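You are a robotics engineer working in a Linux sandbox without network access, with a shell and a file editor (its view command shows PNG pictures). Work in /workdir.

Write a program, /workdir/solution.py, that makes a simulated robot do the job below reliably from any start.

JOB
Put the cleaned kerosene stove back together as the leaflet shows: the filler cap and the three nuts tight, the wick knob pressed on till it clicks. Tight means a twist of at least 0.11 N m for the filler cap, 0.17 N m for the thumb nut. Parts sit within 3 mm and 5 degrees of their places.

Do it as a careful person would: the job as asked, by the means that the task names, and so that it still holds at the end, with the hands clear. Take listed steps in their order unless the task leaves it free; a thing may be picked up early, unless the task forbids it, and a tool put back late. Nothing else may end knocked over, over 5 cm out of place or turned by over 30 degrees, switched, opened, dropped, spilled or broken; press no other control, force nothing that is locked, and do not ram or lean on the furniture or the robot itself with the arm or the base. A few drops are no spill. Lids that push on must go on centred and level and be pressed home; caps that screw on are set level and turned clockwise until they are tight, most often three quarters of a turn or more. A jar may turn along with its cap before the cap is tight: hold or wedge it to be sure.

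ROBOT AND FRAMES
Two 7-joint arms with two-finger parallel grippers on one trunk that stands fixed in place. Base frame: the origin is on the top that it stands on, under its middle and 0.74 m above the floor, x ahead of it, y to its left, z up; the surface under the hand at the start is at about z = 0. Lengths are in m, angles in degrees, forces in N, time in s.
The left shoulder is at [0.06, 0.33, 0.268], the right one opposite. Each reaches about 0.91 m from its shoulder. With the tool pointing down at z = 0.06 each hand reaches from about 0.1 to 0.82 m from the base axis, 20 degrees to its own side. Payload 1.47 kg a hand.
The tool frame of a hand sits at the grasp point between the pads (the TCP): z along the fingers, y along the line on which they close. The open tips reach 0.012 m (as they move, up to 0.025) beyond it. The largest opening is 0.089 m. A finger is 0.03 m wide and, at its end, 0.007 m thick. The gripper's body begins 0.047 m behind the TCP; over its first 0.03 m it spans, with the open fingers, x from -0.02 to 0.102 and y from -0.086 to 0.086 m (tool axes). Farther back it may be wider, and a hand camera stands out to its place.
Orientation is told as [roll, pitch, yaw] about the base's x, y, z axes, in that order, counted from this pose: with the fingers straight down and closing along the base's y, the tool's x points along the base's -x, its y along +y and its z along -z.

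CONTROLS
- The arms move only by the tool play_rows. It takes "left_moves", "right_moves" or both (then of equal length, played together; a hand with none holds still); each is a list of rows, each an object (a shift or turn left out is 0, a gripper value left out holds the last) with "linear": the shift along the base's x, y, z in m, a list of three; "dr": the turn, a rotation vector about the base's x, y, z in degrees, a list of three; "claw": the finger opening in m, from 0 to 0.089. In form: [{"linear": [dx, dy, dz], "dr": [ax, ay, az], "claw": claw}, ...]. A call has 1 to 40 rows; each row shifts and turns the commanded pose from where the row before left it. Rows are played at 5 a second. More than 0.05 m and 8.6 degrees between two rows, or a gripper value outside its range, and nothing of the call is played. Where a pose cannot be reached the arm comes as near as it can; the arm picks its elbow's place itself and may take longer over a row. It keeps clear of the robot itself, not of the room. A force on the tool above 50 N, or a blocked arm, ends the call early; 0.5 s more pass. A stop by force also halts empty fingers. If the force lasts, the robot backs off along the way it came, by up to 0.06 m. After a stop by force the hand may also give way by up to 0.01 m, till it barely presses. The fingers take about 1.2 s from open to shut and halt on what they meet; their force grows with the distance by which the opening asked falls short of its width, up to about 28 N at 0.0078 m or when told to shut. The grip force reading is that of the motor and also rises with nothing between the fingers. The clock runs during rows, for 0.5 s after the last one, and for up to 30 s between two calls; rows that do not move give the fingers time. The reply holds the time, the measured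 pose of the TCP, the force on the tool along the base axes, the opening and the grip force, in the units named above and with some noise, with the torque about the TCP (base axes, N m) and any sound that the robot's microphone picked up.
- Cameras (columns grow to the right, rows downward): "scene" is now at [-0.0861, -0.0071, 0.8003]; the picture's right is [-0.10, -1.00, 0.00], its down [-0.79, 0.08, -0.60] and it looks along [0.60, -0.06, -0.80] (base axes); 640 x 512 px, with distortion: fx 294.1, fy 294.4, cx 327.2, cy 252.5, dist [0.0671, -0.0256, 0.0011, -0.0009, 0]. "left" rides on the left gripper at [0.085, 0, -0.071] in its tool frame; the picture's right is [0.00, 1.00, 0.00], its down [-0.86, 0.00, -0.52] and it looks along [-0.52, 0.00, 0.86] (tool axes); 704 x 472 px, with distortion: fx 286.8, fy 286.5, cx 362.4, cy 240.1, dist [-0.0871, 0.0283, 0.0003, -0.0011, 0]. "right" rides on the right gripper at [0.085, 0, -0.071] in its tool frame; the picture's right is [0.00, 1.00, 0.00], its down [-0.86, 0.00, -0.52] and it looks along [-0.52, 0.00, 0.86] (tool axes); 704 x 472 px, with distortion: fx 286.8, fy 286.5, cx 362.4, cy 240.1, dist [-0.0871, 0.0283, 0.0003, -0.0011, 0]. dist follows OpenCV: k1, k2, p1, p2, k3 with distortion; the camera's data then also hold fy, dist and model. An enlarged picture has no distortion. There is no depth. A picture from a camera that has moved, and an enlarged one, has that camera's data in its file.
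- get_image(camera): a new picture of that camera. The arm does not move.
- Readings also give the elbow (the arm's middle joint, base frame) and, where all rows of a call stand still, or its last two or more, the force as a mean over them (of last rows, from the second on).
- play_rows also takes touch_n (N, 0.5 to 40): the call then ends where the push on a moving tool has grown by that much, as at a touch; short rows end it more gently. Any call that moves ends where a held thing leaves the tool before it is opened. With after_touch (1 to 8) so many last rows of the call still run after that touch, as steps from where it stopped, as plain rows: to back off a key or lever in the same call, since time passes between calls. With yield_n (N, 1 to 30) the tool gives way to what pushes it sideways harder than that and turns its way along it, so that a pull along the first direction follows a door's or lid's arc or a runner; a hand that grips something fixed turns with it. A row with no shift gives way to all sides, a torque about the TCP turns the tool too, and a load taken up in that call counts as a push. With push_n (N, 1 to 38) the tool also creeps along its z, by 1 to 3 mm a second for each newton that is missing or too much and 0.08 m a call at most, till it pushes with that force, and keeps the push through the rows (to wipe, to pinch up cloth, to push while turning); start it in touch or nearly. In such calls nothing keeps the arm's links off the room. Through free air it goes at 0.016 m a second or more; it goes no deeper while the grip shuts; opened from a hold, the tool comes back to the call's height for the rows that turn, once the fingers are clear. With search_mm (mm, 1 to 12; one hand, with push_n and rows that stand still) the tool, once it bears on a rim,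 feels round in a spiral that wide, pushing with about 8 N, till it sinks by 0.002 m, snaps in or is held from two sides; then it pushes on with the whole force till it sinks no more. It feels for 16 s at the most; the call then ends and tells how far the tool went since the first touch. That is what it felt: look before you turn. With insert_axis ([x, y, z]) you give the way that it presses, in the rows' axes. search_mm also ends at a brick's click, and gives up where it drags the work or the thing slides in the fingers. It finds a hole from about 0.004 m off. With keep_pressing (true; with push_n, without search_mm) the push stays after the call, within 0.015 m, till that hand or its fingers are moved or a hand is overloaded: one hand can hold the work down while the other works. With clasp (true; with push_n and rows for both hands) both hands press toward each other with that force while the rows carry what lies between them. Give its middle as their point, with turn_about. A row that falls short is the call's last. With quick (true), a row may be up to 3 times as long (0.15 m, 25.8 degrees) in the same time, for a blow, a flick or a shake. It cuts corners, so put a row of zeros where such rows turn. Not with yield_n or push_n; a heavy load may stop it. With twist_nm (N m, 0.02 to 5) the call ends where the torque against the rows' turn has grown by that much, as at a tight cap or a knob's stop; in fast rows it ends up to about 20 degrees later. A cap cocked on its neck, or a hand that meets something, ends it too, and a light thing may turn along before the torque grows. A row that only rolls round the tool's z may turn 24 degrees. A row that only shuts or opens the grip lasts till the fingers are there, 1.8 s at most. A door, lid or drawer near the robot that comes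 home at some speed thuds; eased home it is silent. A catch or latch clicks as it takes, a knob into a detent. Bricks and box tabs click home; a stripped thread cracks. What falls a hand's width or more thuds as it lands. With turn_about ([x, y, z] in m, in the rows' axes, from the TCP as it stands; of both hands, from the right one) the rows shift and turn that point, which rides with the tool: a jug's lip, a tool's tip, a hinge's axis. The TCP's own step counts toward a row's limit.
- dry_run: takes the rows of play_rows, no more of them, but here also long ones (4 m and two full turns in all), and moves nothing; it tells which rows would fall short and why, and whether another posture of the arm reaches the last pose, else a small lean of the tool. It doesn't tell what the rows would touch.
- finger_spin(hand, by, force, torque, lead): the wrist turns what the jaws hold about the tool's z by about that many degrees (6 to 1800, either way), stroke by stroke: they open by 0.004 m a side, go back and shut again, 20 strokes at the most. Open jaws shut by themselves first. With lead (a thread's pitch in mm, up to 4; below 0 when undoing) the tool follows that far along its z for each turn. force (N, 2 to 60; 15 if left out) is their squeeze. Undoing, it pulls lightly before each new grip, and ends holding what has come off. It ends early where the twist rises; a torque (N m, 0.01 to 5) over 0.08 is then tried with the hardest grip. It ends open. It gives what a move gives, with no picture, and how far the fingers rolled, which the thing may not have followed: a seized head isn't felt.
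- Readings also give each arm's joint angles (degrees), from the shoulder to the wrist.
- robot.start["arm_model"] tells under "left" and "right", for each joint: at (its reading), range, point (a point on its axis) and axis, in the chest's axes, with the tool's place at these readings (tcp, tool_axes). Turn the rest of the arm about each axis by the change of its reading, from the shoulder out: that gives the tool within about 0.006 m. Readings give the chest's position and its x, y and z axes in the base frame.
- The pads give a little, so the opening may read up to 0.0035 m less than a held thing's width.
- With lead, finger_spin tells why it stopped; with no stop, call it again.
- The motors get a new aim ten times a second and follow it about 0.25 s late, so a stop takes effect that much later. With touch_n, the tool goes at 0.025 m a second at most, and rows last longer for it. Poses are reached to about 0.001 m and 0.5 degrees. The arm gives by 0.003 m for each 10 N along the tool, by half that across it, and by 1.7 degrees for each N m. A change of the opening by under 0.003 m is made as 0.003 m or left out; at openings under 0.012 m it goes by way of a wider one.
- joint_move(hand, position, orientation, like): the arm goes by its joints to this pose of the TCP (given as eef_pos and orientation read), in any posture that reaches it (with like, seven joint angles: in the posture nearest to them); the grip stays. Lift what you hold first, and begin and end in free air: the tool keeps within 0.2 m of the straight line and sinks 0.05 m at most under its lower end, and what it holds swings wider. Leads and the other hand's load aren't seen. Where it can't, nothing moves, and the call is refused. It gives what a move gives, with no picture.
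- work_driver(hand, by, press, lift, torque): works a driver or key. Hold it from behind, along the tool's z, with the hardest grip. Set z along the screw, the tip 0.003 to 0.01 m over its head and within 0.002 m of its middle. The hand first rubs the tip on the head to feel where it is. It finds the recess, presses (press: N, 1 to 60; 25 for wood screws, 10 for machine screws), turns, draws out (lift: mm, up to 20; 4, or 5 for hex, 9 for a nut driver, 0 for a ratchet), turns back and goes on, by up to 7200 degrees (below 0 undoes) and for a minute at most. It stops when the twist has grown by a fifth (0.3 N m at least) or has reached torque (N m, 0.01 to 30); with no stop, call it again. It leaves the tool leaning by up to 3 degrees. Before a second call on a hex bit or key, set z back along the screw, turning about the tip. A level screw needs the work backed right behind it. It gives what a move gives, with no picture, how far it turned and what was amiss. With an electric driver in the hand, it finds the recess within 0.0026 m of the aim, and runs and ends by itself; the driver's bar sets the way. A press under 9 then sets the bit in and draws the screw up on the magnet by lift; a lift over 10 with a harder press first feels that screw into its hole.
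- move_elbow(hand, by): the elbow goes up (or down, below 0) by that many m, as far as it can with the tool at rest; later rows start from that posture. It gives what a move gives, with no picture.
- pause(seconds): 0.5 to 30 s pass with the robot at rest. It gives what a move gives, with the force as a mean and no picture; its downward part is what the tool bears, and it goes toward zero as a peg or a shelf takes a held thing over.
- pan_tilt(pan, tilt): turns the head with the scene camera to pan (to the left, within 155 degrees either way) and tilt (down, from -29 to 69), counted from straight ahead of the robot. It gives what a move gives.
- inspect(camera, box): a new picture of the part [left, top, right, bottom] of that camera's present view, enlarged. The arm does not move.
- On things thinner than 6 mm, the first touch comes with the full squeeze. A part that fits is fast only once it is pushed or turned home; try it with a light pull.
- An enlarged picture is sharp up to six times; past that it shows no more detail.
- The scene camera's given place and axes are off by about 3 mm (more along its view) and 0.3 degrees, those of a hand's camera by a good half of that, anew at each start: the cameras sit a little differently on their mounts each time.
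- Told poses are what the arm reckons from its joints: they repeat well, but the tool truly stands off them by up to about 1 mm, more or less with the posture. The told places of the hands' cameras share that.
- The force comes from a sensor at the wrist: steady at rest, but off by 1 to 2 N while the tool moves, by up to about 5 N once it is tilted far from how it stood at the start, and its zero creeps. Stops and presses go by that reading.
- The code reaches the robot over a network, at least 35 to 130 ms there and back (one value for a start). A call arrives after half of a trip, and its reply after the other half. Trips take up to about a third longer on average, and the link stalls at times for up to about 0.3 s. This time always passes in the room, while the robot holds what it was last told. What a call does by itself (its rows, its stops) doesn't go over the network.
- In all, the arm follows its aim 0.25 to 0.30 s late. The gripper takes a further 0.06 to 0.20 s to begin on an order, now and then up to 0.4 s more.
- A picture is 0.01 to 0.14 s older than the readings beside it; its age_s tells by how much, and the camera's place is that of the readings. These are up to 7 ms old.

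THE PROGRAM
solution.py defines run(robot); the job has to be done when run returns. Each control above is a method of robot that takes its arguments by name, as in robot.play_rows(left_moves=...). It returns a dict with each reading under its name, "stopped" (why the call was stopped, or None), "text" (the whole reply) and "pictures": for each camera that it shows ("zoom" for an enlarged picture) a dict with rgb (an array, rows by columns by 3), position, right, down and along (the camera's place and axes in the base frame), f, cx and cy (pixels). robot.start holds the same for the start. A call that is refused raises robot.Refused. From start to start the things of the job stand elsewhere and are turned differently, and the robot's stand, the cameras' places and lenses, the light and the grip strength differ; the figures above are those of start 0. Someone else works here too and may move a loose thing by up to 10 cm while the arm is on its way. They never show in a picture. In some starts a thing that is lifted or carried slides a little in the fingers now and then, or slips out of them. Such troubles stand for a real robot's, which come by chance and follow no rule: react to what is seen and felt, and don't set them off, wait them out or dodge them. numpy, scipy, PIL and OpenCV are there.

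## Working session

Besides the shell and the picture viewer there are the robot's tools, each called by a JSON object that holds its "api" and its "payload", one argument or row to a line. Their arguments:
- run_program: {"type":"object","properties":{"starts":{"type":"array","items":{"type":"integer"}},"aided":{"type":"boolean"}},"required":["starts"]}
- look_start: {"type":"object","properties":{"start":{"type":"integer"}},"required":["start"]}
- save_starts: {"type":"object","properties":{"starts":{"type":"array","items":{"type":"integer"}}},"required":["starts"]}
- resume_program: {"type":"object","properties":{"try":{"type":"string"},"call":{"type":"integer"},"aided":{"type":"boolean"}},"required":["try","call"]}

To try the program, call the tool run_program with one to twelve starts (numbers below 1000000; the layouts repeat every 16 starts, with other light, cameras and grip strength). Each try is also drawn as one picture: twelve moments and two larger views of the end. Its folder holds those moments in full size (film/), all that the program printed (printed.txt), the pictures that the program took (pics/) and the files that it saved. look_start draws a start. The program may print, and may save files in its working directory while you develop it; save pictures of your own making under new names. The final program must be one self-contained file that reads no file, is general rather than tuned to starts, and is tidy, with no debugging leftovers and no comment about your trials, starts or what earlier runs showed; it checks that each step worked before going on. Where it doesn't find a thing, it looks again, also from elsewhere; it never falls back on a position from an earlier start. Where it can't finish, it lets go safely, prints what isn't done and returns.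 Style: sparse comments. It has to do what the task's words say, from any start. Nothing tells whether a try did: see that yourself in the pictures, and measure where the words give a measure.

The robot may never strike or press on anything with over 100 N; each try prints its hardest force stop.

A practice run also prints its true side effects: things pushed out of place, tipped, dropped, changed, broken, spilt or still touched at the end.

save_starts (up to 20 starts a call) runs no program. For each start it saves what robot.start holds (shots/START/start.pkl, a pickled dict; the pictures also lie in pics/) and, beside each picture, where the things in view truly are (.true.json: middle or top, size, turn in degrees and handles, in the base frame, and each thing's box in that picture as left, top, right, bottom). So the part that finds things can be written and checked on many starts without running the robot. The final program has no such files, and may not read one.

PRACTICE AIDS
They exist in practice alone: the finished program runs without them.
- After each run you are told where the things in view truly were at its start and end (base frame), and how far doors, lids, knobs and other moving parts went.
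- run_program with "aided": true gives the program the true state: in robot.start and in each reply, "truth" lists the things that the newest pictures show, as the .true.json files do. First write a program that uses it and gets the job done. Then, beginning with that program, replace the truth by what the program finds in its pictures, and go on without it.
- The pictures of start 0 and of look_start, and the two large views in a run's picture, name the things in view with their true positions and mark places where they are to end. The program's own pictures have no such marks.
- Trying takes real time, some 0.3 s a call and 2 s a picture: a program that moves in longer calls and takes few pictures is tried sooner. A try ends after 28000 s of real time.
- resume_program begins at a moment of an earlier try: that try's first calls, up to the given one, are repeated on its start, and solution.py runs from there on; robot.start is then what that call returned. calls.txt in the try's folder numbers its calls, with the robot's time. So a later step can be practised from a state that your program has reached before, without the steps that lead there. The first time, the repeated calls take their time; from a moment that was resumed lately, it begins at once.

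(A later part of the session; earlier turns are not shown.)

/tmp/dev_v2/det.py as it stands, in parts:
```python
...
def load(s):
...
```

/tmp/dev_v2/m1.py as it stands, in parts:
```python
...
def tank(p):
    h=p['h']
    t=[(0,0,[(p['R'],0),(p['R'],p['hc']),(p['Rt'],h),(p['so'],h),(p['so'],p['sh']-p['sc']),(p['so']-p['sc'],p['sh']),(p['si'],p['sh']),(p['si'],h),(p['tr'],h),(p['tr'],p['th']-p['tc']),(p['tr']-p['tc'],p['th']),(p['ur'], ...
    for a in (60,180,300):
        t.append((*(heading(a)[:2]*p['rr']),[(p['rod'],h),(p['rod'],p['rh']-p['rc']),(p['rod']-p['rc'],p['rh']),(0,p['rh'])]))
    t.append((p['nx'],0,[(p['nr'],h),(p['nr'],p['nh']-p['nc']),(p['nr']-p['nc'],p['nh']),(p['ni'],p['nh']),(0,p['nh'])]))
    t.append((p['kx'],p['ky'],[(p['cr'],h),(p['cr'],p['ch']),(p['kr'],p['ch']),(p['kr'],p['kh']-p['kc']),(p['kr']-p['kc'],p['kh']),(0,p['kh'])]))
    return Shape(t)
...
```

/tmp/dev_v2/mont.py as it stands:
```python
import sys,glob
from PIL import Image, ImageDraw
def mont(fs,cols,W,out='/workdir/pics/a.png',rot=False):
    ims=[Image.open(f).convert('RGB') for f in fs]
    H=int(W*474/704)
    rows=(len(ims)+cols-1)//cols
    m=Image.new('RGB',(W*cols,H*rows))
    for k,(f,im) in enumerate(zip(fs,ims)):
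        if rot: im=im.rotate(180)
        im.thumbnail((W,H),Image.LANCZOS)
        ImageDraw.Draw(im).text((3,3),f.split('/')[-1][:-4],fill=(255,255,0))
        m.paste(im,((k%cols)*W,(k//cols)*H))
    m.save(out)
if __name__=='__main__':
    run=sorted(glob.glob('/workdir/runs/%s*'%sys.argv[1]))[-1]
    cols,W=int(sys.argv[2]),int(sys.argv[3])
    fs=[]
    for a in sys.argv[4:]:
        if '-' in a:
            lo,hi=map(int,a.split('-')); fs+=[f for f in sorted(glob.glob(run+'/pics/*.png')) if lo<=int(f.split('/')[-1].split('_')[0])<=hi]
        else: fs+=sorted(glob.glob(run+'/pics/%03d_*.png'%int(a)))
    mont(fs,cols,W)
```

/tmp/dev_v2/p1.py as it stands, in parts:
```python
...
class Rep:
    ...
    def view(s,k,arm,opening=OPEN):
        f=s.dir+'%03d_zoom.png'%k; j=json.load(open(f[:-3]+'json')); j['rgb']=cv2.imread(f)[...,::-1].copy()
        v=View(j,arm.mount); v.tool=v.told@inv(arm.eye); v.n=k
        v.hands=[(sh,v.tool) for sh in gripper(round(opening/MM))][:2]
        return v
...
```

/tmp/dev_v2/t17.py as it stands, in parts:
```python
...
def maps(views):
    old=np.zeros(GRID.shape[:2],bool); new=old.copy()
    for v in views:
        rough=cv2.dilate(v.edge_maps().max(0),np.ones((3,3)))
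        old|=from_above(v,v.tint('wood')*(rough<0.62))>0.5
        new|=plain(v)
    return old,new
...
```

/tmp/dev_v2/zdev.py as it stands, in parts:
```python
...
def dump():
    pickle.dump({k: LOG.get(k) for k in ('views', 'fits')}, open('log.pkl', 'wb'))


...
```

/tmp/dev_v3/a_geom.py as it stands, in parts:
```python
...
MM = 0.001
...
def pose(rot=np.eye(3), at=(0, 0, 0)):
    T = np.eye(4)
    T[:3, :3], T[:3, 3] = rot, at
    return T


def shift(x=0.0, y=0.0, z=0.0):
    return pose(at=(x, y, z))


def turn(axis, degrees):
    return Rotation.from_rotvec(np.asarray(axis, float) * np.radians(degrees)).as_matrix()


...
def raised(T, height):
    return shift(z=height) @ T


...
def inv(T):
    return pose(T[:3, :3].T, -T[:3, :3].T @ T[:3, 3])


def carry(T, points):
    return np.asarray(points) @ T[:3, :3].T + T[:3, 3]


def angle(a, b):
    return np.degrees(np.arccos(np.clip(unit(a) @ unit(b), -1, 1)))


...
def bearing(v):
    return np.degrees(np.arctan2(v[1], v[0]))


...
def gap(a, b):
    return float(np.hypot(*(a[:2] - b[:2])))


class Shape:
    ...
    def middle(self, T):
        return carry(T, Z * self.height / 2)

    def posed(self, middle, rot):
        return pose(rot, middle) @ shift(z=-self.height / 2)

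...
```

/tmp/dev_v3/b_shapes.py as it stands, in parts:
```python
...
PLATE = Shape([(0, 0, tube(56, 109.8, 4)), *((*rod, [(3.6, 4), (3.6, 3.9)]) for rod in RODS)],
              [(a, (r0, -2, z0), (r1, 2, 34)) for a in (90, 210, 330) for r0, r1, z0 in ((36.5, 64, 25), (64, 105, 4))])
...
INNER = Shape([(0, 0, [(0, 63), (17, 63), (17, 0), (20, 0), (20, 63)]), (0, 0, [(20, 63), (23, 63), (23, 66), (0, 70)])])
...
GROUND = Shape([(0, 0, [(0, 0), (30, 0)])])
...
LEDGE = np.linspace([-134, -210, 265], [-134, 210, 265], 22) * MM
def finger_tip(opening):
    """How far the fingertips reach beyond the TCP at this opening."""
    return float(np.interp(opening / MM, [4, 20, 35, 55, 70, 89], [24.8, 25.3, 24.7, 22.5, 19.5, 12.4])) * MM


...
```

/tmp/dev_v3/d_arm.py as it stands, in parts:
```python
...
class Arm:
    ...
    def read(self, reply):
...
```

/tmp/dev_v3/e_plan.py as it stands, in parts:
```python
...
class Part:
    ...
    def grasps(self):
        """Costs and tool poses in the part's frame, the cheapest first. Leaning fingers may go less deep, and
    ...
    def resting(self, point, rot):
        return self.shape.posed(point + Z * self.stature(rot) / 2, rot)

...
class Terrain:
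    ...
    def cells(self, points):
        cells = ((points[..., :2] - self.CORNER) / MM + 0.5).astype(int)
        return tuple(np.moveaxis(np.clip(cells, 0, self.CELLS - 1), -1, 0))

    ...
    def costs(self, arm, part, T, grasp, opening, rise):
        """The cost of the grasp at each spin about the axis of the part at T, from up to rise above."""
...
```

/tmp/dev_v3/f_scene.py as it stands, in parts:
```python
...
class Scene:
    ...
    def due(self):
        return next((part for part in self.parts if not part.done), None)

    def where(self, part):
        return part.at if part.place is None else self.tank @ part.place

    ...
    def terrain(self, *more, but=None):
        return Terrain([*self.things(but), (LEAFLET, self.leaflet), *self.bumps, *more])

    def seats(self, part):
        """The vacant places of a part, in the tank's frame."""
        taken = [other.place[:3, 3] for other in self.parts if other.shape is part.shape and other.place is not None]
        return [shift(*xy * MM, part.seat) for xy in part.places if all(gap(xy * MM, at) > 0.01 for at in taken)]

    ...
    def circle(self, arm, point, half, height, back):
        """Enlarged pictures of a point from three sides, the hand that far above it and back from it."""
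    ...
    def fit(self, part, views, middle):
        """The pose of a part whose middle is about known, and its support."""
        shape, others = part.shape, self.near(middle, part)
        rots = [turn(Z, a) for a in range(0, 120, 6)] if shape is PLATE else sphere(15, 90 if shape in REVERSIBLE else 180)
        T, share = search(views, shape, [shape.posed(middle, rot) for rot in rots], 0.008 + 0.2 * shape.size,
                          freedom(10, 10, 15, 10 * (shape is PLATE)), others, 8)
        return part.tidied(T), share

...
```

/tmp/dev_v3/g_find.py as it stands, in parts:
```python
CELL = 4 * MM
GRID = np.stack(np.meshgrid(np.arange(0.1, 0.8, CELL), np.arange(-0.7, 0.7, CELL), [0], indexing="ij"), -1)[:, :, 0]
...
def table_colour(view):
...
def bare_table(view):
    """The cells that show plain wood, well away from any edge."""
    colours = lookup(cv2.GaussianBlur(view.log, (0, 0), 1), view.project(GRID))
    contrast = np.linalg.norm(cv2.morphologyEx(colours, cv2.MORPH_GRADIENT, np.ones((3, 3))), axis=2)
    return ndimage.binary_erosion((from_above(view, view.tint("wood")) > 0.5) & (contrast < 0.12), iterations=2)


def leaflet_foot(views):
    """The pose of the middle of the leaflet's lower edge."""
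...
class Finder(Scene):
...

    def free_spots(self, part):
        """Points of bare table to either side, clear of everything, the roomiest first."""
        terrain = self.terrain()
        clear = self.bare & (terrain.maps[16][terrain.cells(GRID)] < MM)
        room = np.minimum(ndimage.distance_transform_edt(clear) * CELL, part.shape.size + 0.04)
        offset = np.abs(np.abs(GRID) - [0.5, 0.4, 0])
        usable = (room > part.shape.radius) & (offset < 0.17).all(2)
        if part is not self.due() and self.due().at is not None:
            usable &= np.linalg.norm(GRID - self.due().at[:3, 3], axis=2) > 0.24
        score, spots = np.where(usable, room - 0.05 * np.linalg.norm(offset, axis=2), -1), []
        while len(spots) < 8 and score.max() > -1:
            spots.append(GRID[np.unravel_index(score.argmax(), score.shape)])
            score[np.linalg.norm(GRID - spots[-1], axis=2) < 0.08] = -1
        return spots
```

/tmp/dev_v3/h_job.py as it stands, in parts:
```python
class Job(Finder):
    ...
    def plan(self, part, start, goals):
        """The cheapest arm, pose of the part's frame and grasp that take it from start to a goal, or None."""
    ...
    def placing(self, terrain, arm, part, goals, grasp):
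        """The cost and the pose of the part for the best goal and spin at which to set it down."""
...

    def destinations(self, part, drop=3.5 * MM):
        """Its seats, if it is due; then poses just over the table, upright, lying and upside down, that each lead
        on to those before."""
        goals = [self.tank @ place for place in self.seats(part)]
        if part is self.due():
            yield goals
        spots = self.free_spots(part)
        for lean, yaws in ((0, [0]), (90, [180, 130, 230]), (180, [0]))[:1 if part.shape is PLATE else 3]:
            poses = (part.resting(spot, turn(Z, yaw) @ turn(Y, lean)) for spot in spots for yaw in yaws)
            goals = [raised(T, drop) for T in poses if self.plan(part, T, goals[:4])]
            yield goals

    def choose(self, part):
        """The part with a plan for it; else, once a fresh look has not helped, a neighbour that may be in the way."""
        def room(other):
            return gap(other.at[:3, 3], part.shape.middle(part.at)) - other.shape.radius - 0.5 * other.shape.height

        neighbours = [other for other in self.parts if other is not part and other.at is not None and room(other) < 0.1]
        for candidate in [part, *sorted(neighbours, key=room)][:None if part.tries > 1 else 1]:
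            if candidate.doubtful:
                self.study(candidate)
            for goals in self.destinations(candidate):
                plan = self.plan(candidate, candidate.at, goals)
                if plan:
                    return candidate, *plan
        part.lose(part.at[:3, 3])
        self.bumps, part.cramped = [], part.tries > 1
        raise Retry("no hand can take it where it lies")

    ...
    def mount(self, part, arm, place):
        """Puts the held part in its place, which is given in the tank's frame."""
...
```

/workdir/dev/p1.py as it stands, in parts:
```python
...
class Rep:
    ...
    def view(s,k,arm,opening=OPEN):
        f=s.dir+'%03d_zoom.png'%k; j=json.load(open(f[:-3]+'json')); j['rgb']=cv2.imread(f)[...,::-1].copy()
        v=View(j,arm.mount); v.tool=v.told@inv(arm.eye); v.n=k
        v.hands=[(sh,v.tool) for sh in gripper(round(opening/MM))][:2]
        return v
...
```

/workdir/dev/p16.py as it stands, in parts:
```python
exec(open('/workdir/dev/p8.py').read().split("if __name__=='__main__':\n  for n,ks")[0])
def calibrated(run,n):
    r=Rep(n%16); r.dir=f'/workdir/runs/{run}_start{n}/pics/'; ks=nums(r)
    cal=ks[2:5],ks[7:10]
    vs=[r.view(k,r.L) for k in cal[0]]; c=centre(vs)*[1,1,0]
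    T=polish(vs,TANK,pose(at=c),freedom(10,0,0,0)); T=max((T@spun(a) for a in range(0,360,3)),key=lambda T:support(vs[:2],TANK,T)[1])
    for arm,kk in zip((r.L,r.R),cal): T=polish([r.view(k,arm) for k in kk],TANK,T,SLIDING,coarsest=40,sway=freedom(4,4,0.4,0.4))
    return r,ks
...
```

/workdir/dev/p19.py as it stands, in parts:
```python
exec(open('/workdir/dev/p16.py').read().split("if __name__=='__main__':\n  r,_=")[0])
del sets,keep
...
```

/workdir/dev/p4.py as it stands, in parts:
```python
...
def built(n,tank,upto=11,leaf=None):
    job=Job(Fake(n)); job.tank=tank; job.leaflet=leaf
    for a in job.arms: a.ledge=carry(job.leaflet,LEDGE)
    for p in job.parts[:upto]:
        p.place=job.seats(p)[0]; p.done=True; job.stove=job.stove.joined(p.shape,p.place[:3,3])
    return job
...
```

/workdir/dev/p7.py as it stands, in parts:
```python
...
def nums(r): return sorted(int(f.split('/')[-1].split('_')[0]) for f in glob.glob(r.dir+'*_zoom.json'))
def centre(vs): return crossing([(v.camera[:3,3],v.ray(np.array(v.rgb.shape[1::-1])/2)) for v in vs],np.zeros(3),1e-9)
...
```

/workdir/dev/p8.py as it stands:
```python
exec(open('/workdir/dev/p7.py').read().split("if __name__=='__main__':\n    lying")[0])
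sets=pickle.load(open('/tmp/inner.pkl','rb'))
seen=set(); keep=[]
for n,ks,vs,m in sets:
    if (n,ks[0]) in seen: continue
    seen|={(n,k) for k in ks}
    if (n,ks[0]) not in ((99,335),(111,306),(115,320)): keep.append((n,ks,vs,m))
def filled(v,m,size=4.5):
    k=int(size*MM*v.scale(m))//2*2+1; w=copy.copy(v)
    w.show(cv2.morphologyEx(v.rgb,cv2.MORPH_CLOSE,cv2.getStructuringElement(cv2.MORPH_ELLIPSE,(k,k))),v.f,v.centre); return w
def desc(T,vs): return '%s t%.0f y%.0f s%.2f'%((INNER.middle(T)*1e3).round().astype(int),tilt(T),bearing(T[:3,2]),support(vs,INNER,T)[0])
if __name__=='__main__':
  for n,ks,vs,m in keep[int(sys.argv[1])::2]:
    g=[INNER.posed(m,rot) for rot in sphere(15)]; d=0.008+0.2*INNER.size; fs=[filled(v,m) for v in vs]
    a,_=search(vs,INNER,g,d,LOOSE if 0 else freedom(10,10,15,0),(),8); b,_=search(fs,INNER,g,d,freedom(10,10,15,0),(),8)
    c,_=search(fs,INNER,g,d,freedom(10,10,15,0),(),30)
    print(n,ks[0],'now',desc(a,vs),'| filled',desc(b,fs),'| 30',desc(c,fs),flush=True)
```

View /workdir/pics/a.png

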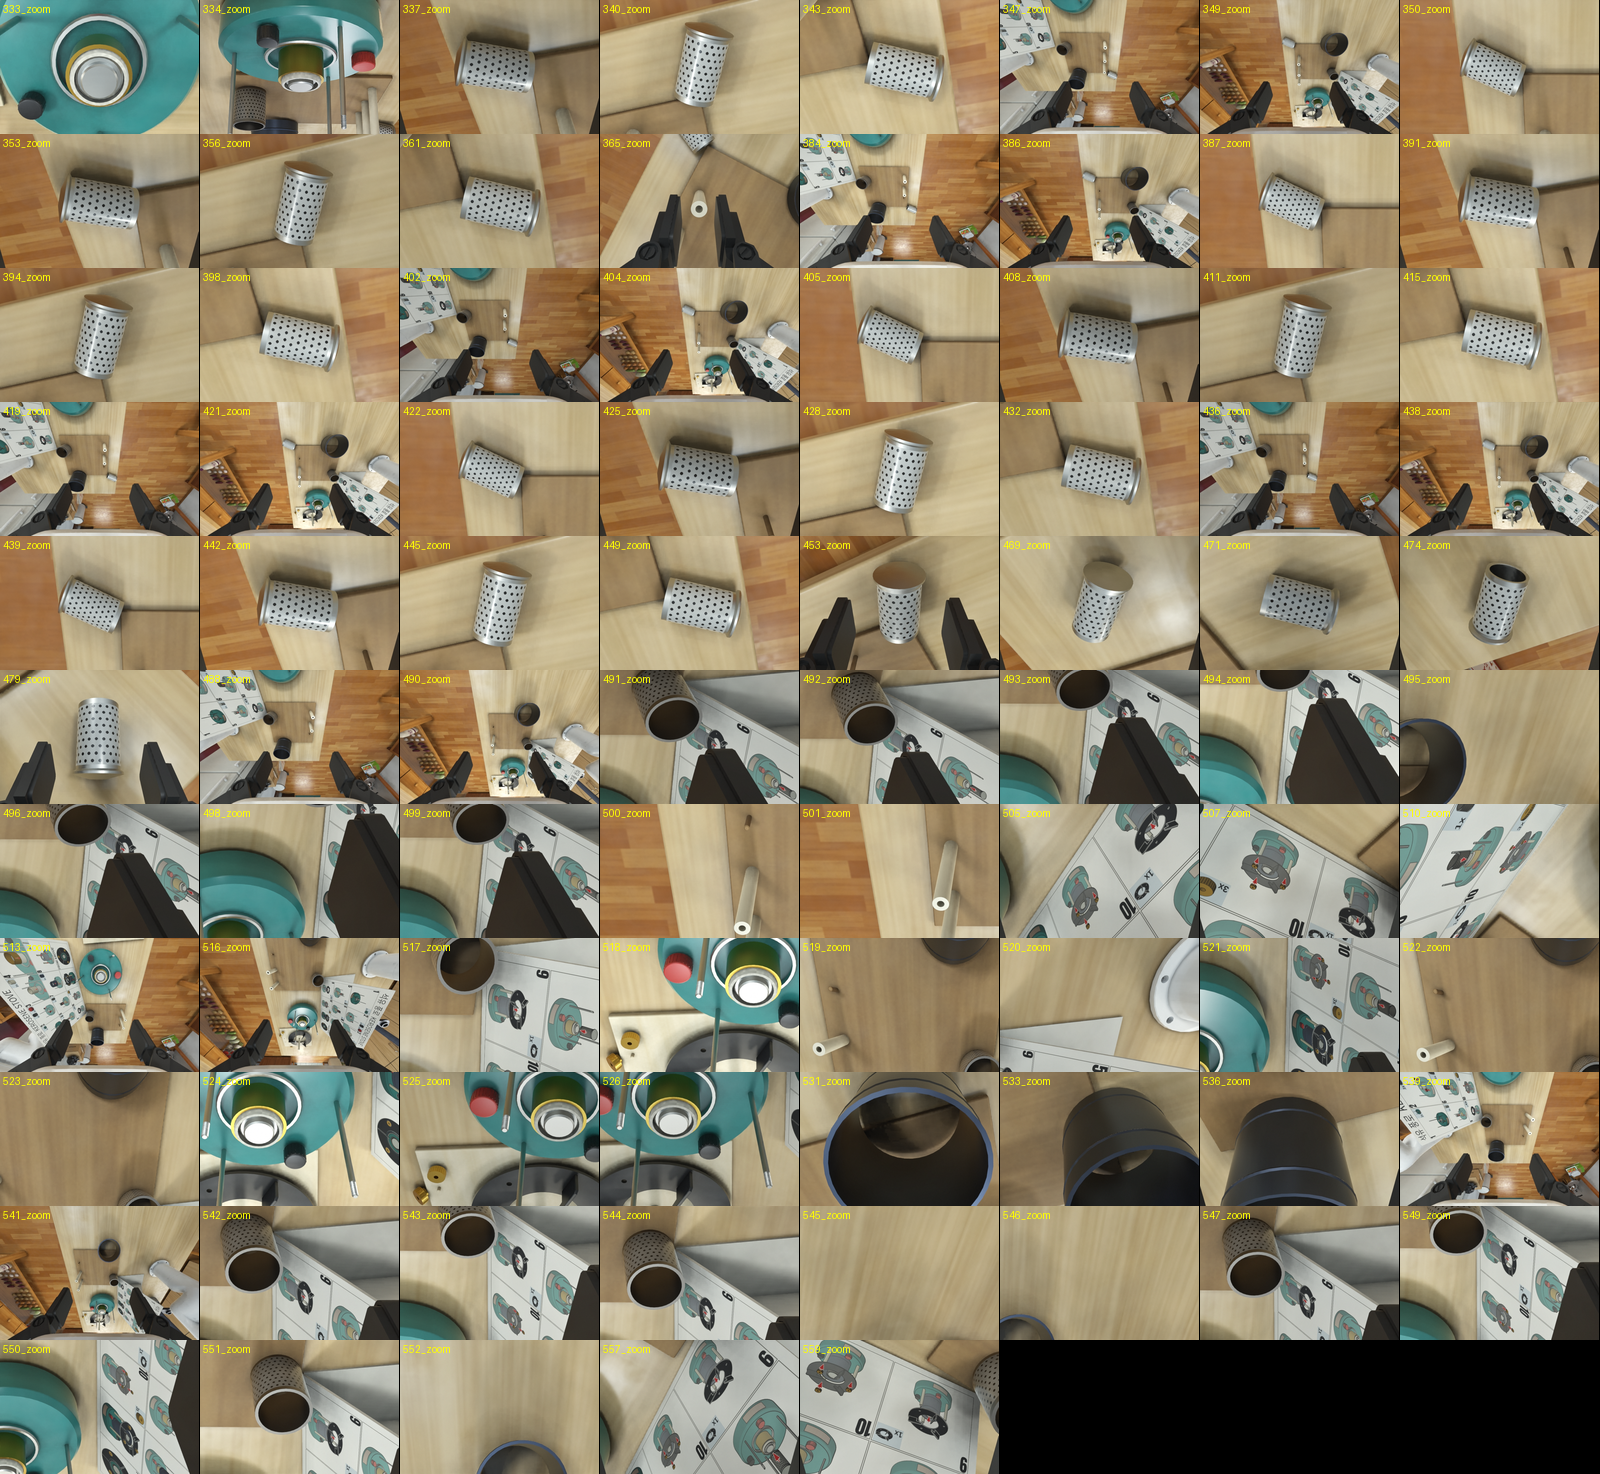

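View /workdir/runs/035_start128/film.png

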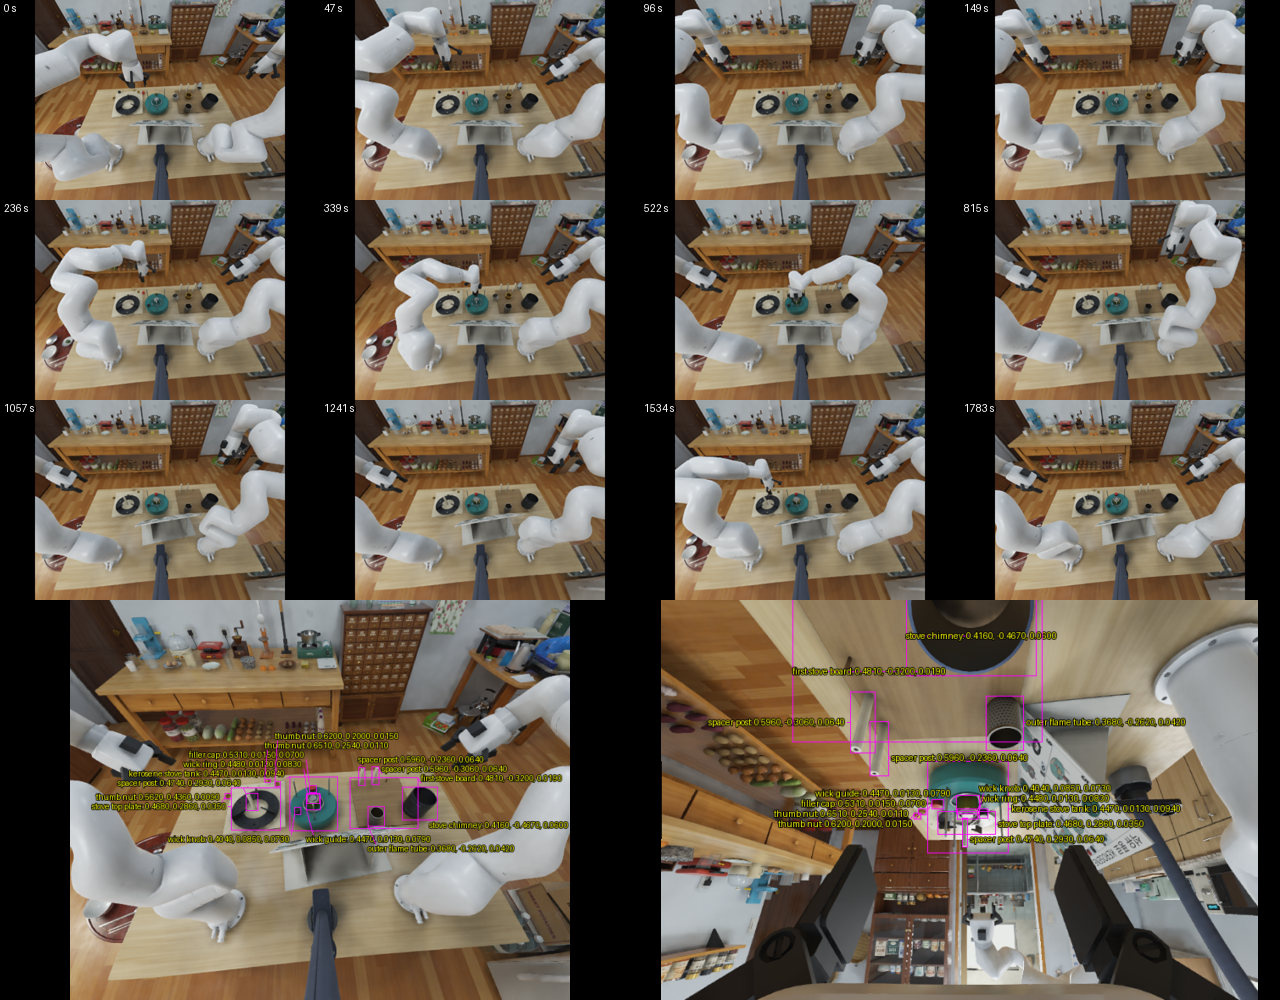

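```bash
cd /workdir/dev; sed -n '401,447p' ../runs/035_start128/calls.txt | tr '\n' ';' | sed 's/ s play_rows//g'; echo; cat > p20.py <<'E'
exec(open('/workdir/dev/p16.py').read().split("if __name__=='__main__':\n  r,_=")[0].replace("sets=pickle.load(open('/tmp/inner.pkl','rb'))","sets=[]"))
def state():
    r,ks=calibrated('035',128)
    job=built(112,pose(turn(Z,91+180),(0.4475,0.013,0)),4,pose(turn(Z,85-90),(0.187,-0.044,0))@shift(x=0.097))
    true={5:(0.367,-0.262,0.042),6:(0.414,-0.467,0.06),7:(0.596,-0.376,0.064),8:(0.595,-0.308,0.064),9:(0.596,-0.238,0.064),10:(0.468,0.286,0.035),11:(0.651,0.254,0.011),12:(0.562,0.436,0.009),13:(0.62,0.2,0.015)}
    for k,p in enumerate(job.parts):
        p.at=p.shape.posed(np.array(true[k]),np.eye(3)) if true.get(k) else None
    for a,b in zip(job.arms,(r.L,r.R)): a.mount[:]=b.mount
    for a,k in zip(job.arms,ks[:2]): a.table=table_colour(r.view(k,a))
    for k in ks[5:7]: v=r.view(k,r.L); v.table=job.arms[0].table; job.bare|=bare_table(v)
    for k in ks[10:12]+[347,349]: v=r.view(k,r.R); v.table=job.arms[1].table; job.bare|=bare_table(v)
    job.top=cv2.convexHull(GRID[job.bare][:,:2].astype(np.float32))
    return r,job
if __name__=='__main__':
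    r,job=state(); p=job.parts[4]; fits=[]
    for ks in ((337,340,343),(353,356,361),(391,394,398),(408,411,415),(425,428,432),(442,445,449),(469,471,474)):
        vs=[r.view(k,r.R) for k in ks]; T,s=job.fit(p,vs,centre(vs)); fits.append(T); print(ks,desc(T,vs))
    for k in (453,479): v=r.view(k,r.R); print(k,v.tool[:3,3],v.tool[:3,2],v.tool[:3,0])
    p.at=fits[0]; spots=job.free_spots(p); print(np.array(spots))
    pickle.dump((fits,job.bare),open('/tmp/p20.pkl','wb'))
    ter=job.terrain(); im=np.zeros(job.bare.shape+(3,),np.uint8); im[job.bare]=(90,90,90); im[ter.maps[2][ter.cells(GRID)]>MM]=(0,0,255)
    for s in spots: cv2.circle(im,(int((s[1]+0.7)/CELL),int((s[0]-0.1)/CELL)),3,(0,255,0),-1)
    cv2.imwrite('/workdir/pics/a.png',cv2.resize(im[::-1,::-1],None,fx=3,fy=3,interpolation=cv2.INTER_NEAREST))
    for T in fits[:2]:
        p.at=T
        for goals in job.destinations(p):
            t0=time.time(); pl=job.plan(p,p.at,goals)
            print(len(goals),[((INNER.middle(g)[:2]*1e3).round().tolist(),round(bearing(g[:3,2]))) for g in goals][:12],'->',pl and (pl[0].name,round(angle(pl[2][:3,2],-Z))),'%.0fs'%(time.time()-t0))
E
time python3 p20.py
```

```text
401 939.0;402 940.7;403 940.8 s inspect;404 942.4;405 945.2;406 947.0;407 948.3;408 949.6;409 959.5;410 963.4;411 964.6 s move_elbow;412 969.2;413 970.3;414 971.4;415 973.1;416 974.5;417 975.9;418 977.4;419 977.5 s inspect;420 981.1;421 981.2 s inspect;422 984.7;423 985.7 s move_elbow;424 985.9 s inspect;425 996.5;426 997.6 s move_elbow;427 999.1;428 999.2 s inspect;429 1000.7;430 1003.6;431 1005.3;432 1006.6;433 1007.9;434 1009.8;435 1011.7;436 1014.6;437 1014.7 s inspect;438 1020.5;439 1020.6 s inspect;440 1022.1 s inspect;441 1027.7 s inspect;442 1032.8 s inspect;443 1037.8 s inspect;444 1042.8 s inspect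;445 1056.6 s inspect;446 1061.5 s inspect;447 1066.4 s inspect;
(337, 340, 343) [ 655 -463   22] t87 y-26 s0.57
(353, 356, 361) [ 655 -463   22] t87 y-26 s0.55
(391, 394, 398) [ 655 -463   21] t88 y-25 s0.54
(408, 411, 415) [ 655 -463   21] t87 y-26 s0.58
(425, 428, 432) [ 654 -463   21] t87 y-26 s0.59
(442, 445, 449) [ 655 -464   21] t87 y-26 s0.59
(469, 471, 474) [ 569 -568   21] t87 y-130 s0.54
453 [ 0.6829 -0.4768  0.0979] [ 0.0411 -0.0186 -0.999 ] [ 0.9014 -0.4307  0.0451]
479 [ 0.5441 -0.5976  0.0904] [ 0.4694  0.56   -0.6827] [0.4378 0.5238 0.7307]
[[ 0.464  0.52   0.   ]
 [ 0.54   0.552  0.   ]
 [ 0.384  0.516  0.   ]
 [ 0.568 -0.564  0.   ]
 [ 0.616  0.524  0.   ]
 [ 0.648 -0.568  0.   ]
 [ 0.644  0.448  0.   ]
 [ 0.488 -0.568  0.   ]]
1 [([448.0, 13.0], 0)] -> None 0s
8 [([464.0, 520.0], 0), ([540.0, 552.0], 0), ([384.0, 516.0], 0), ([568.0, -564.0], 0), ([616.0, 524.0], 0), ([648.0, -568.0], 0), ([644.0, 448.0], 0), ([488.0, -568.0], 0)] -> None 0s
14 [([464.0, 520.0], 130), ([540.0, 552.0], 180), ([540.0, 552.0], 130), ([384.0, 516.0], 130), ([568.0, -564.0], -130), ([616.0, 524.0], 180), ([616.0, 524.0], 130), ([648.0, -568.0], 180), ([648.0, -568.0], 130), ([648.0, -568.0], -130), ([644.0, 448.0], 180), ([644.0, 448.0], 130)] -> ('right', 90) 0s
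0 [] -> None 0s
1 [([448.0, 13.0], 0)] -> None 0s
8 [([464.0, 520.0], 0), ([540.0, 552.0], 0), ([384.0, 516.0], 0), ([568.0, -564.0], 0), ([616.0, 524.0], 0), ([648.0, -568.0], 0), ([644.0, 448.0], 0), ([488.0, -568.0], 0)] -> None 0s
14 [([464.0, 520.0], 130), ([540.0, 552.0], 180), ([540.0, 552.0], 130), ([384.0, 516.0], 130), ([568.0, -564.0], -130), ([616.0, 524.0], 180), ([616.0, 524.0], 130), ([648.0, -568.0], 180), ([648.0, -568.0], 130), ([648.0, -568.0], -130), ([644.0, 448.0], 180), ([644.0, 448.0], 130)] -> ('right', 90) 0s
0 [] -> None 0s
real	1m21.627s
user	1m26.500s
sys	0m4.206s
```

View /workdir/pics/a.png

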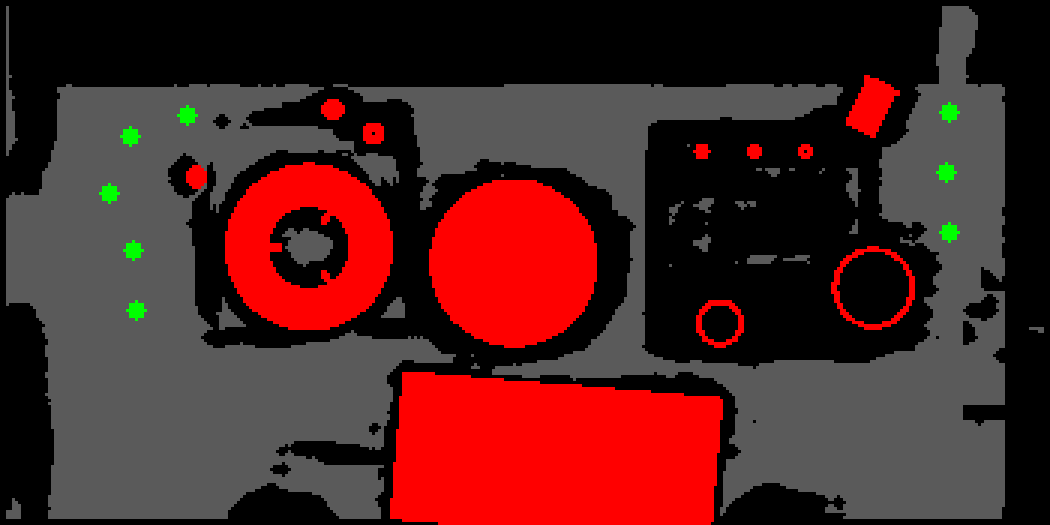

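```bash
cd /workdir/dev; cat > p21.py <<'E'
exec(open('/workdir/dev/p20.py').read().split("if __name__=='__main__':\n    r,job")[0])
import zlib
class Tape:
    """feeds recorded pictures to the real survey code"""
r,job=state(); ks=nums(r); fits,_=pickle.load(open('/tmp/p20.pkl','rb'))
vs=[r.view(k,a) for k,a in zip(ks[:2],(r.L,r.R))]
for v in vs: v.table=table_colour(v); v.mount=np.zeros(6)
L=leaflet_foot(vs); pr('leaflet',L); pr('true',job.leaflet)
job.leaflet=L
for a in job.arms: a.ledge=carry(L,LEDGE)
job.bare[:]=False
for k,a in zip(ks[5:7]+ks[10:12],(r.L,r.L,r.R,r.R)): v=r.view(k,a); v.table=table_colour(v); job.bare|=bare_table(v)
p=job.parts[4]
def show(tag):
    spots=job.free_spots(p); print(tag,(np.array(spots)[:,:2]*1e3).round().tolist())
    for goals in job.destinations(p):
        t0=time.time(); pl=job.plan(p,p.at,goals)
        print('  ',len(goals),[((INNER.middle(g)[:2]*1e3).round().tolist(),round(bearing(g[:3,2]))) for g in goals if g[1,3]<0][:12],'->',pl and (pl[0].name,round(angle(pl[2][:3,2],-Z))))
p.at=fits[0]; show('survey')
for k in (347,349): v=r.view(k,r.R); v.table=table_colour(v); job.bare|=bare_table(v)
p.at=fits[1]; show('second')
pickle.dump((L,job.bare),open('/tmp/p21.pkl','wb'))
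ter=job.terrain(); im=np.zeros(job.bare.shape+(3,),np.uint8); im[job.bare]=(90,90,90); im[ter.maps[2][ter.cells(GRID)]>MM]=(0,0,255)
cv2.imwrite('/workdir/pics/a.png',cv2.resize(im[::-1,::-1],None,fx=3,fy=3,interpolation=cv2.INTER_NEAREST))
E
time python3 p21.py
```

```text
leaflet [280. -48.   0.] yaw -5.00 tilt 0.00
true [283.63 -52.45   0.  ] yaw -5.00 tilt 0.00
survey [[488.0, 524.0], [408.0, 520.0], [604.0, 544.0], [332.0, 548.0], [568.0, -564.0], [332.0, 468.0], [648.0, -568.0], [648.0, 476.0]]
   1 [] -> None
   8 [([568.0, -564.0], 0), ([648.0, -568.0], 0)] -> None
   10 [] -> None
   0 [] -> None
second [[488.0, 524.0], [408.0, 520.0], [564.0, 552.0], [332.0, 548.0], [568.0, -564.0], [628.0, 496.0], [332.0, 468.0], [648.0, -568.0]]
   1 [] -> None
   8 [([568.0, -564.0], 0), ([648.0, -568.0], 0)] -> None
   9 [] -> None
   0 [] -> None
real	0m43.665s
user	0m49.982s
sys	0m1.896s
```

```bash
cd /workdir/dev; cat > p22.py <<'E'
exec(open('/workdir/dev/p4.py').read().split("if __name__=='__main__':\n    job=built")[0])
def quick():
    fits,_=pickle.load(open('/tmp/p20.pkl','rb')); L,bare=pickle.load(open('/tmp/p21.pkl','rb'))
    job=built(112,pose(turn(Z,91+180),(0.4475,0.013,0)),4,L); job.bare=bare
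    true={5:(0.367,-0.262,0.042),6:(0.414,-0.467,0.06),7:(0.596,-0.376,0.064),8:(0.595,-0.308,0.064),9:(0.596,-0.238,0.064),10:(0.468,0.286,0.035),11:(0.651,0.254,0.011),12:(0.562,0.436,0.009),13:(0.62,0.2,0.015)}
    for k,p in enumerate(job.parts):
        p.at=p.shape.posed(np.array(true[k]),np.eye(3)) if true.get(k) else None
    job.parts[4].at=fits[0]
    return job
if __name__=='__main__':
    job=quick(); p=job.parts[4]; goal=[job.tank@P for P in job.seats(p)]
    ter=job.terrain(but=p)
    gs=[(c,g) for c,g in p.grasps() if 25<angle(g[:3,2],-Z)<55 and abs(finger_tip(p.width)-carry(inv(g),p.hold)[2]-p.depth)<1e-4]
    for c,g in gs: print('lean %.0f sign %+.0f aside %.0f'%(angle(g[:3,2],-Z),np.sign(g[0,2]),carry(inv(g),p.hold)[0]*1e3),[round(job.placing(ter,a,p,goal,g)[0],1) for a in job.arms])
    for spot in ((0.568,-0.564),(0.648,-0.568),(0.5,-0.57),(0.58,-0.52),(0.62,-0.5),(0.5,-0.34),(0.3,-0.55),(0.66,-0.12)):
        out=[]
        for yaw in range(0,360,20):
            T=p.resting(np.r_[spot,0],turn(Z,yaw)@turn(Y,90))
            t=job.terrain((GROUND,shift(*spot)),(p.shape,T),but=p)
            c=min(t.costs(job.arms[1],p,T,g,p.opening,0.045).min()+job.placing(t,job.arms[1],p,goal,g)[0] for _,g in gs)
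            c2=min(t.costs(job.arms[1],p,T,g,p.opening,0.045).min() for _,g in gs)
            out.append('%d:%s'%(yaw,'%.0f'%c if np.isfinite(c) else 'p' if np.isfinite(c2) else '-'))
        print(spot,' '.join(out))
E
time python3 p22.py
```

```text
lean 30 sign +1 aside 0 [np.float64(1.0), np.float64(1.0)]
lean 30 sign -1 aside 0 [np.float64(1.0), np.float64(1.0)]
lean 40 sign +1 aside 0 [np.float64(1.9), np.float64(2.5)]
lean 40 sign -1 aside 0 [np.float64(1.8), np.float64(1.8)]
lean 50 sign +1 aside -0 [np.float64(3.5), np.float64(3.9)]
lean 50 sign -1 aside 0 [np.float64(3.5), np.float64(3.5)]
(0.568, -0.564) 0:- 20:- 40:9 60:7 80:9 100:- 120:- 140:- 160:- 180:- 200:- 220:6 240:6 260:6 280:7 300:- 320:- 340:-
(0.648, -0.568) 0:- 20:- 40:- 60:- 80:7 100:7 120:8 140:7 160:7 180:- 200:6 220:6 240:5 260:7 280:- 300:- 320:- 340:-
(0.5, -0.57) 0:7 20:7 40:7 60:- 80:- 100:- 120:- 140:- 160:- 180:- 200:- 220:6 240:6 260:6 280:6 300:6 320:- 340:-
(0.58, -0.52) 0:- 20:- 40:- 60:- 80:- 100:- 120:- 140:- 160:- 180:- 200:- 220:7 240:5 260:6 280:6 300:- 320:- 340:-
(0.62, -0.5) 0:- 20:- 40:- 60:- 80:- 100:- 120:- 140:- 160:- 180:- 200:- 220:7 240:5 260:6 280:7 300:- 320:- 340:-
(0.5, -0.34) 0:- 20:- 40:- 60:- 80:- 100:6 120:- 140:- 160:- 180:- 200:- 220:- 240:- 260:- 280:- 300:- 320:- 340:-
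(0.3, -0.55) 0:- 20:- 40:- 60:- 80:- 100:- 120:- 140:- 160:- 180:- 200:6 220:7 240:6 260:6 280:6 300:6 320:9 340:-
(0.66, -0.12) 0:- 20:- 40:- 60:- 80:- 100:- 120:- 140:11 160:- 180:- 200:- 220:- 240:- 260:- 280:- 300:- 320:- 340:-
real	0m28.024s
user	0m41.244s
sys	0m0.992s
```

```bash
cd /workdir/dev; python3 - <<'E'
s=open('h_job.py').read()
a=s.index('    def destinations'); b=s.index('    def choose')
new='''    def destinations(self, part, drop=3.5 * MM):
        """Its seats, if it is due; then poses just over the table, upright, lying and upside down, that each lead
        on to a seat or to one of the nearest poses before."""
        def onward(T):
            return seats + sorted(goals, key=lambda goal: gap(goal[:3, 3], T[:3, 3]))[:3]

        seats, goals = [self.tank @ place for place in self.seats(part)], []
        if part is self.due():
            yield seats
        spots = self.free_spots(part)
        for lean, yaws in ((0, [0]), (90, [180, 130, 230]), (180, [0]))[:1 if part.shape is PLATE else 3]:
            poses = (part.resting(spot, turn(Z, yaw) @ turn(Y, lean)) for spot in spots for yaw in yaws)
            goals = [raised(T, drop) for T in poses if self.plan(part, T, onward(T))]
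            yield goals

'''
s=s[:a]+new+s[b:]; open('h_job.py','w').write(s)
s=open('g_find.py').read()
a=s.index('    def free_spots')
new='''    def free_spots(self, part):
        """Some of the roomiest points of bare table on either side."""
        terrain = self.terrain()
        clear = self.bare & ~ndimage.binary_fill_holes(terrain.maps[16][terrain.cells(GRID)] > MM)
        room = np.minimum(ndimage.distance_transform_edt(clear) * CELL, part.shape.size + 0.04)
        offset = np.abs(np.abs(GRID) - [0.5, 0.4, 0])
        usable = (room > part.shape.radius) & (offset < 0.17).all(2)
        if part is not self.due() and self.due().at is not None:
            usable &= np.linalg.norm(GRID - self.due().at[:3, 3], axis=2) > 0.24
        spots = []
        for side in (1, -1):
            score = np.where(usable & (side * GRID[..., 1] > 0), room - 0.05 * np.linalg.norm(offset, axis=2), -1)
            for _ in range(5):
                if score.max() > -1:
                    spots.append(GRID[np.unravel_index(score.argmax(), score.shape)])
                    score[np.linalg.norm(GRID - spots[-1], axis=2) < 0.08] = -1
        return spots
'''
s=s[:a]+new; open('g_find.py','w').write(s)
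E
time python3 p21.py; ls ../runs/035_start124/pics | grep png | sed 's/_zoom.png//g' | tr '\n' ' '; python3 mont.py 035_start124 9 176 560-860
```

```text
leaflet [280. -48.   0.] yaw -5.00 tilt 0.00
true [283.63 -52.45   0.  ] yaw -5.00 tilt 0.00
survey [[488.0, 524.0], [408.0, 520.0], [604.0, 544.0], [332.0, 548.0], [332.0, 468.0], [568.0, -564.0], [648.0, -568.0], [488.0, -568.0], [660.0, -348.0], [660.0, -248.0]]
   1 [] -> None
   10 [([568.0, -564.0], 0), ([648.0, -568.0], 0), ([488.0, -568.0], 0), ([660.0, -348.0], 0), ([660.0, -248.0], 0)] -> None
   12 [([568.0, -564.0], -130), ([648.0, -568.0], 180), ([648.0, -568.0], 130), ([648.0, -568.0], -130), ([488.0, -568.0], -130)] -> ('right', 90)
   0 [] -> None
second [[488.0, 524.0], [408.0, 520.0], [564.0, 552.0], [332.0, 548.0], [628.0, 496.0], [568.0, -564.0], [648.0, -568.0], [488.0, -568.0], [660.0, -348.0], [660.0, -248.0]]
   1 [] -> None
   10 [([568.0, -564.0], 0), ([648.0, -568.0], 0), ([488.0, -568.0], 0), ([660.0, -348.0], 0), ([660.0, -248.0], 0)] -> None
   13 [([568.0, -564.0], -130), ([648.0, -568.0], 180), ([648.0, -568.0], 130), ([648.0, -568.0], -130), ([488.0, -568.0], -130)] -> ('right', 90)
   0 [] -> None
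000_left.png 000_right.png 000_scene.png 009 010 019 021 025 029 032 035 038 041 045 048 049 051 053 054 056 057 058 059 061 062 064 065 066 067 068 070 071 072 074 076 077 079 080 082 083 089 091 094 098 1000 1007 1010 1012 1013 1017 1026 1027 1028 1047 1048 1053 1061 1062 1063 1066 1067 1068 107 1080 1081 1086 108 1095 1096 1097 109 1113 1117 113 114 115 1163 1215 1258 1260 1264 1272 1273 1274 1288 1292 1335 1384 1399 1400 1405 1408 1411 1416 1429 1430 1431 1451 1455 148 1498 149 152 1542 1549 1550 156 159 163 165 166 170 172 178 183 185 188 192 210 227 229 232 240 250 251 252 256 257 258 273 277 322 369 417 457 497 536 578 579 582 590 591 592 596 597 598 612 613 616 624 625 626 630 631 632 646 647 650 658 659 660 664 665 666 677 678 683 685 688 691 699 700 701 705 706 707 721 722 725 727 729 732 740 741 742 746 747 748 761 762 765 773 774 775 792 793 796 805 806 807 810 811 812 829 830 835 837 844 848 850 851 852 853 854 855 856 857 858 859 860 863 865 867 871 873 874 875 876 877 878 879 881 882 883 884 887 889 890 891 892 893 894 895 896 897 898 899 902 904 906 911 913 914 915 916 917 918 919 920 921 922 923 926 928 930 935 937 938 939 940 941 942 943 944 945 946 947 951 954 957 961 964 965 966 967 968 969 970 971 972 973 974 978 981 982 983 984 985 986 987 989 990 991 992 997 999 
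real	0m44.690s
user	0m54.382s
sys	0m1.703s
```

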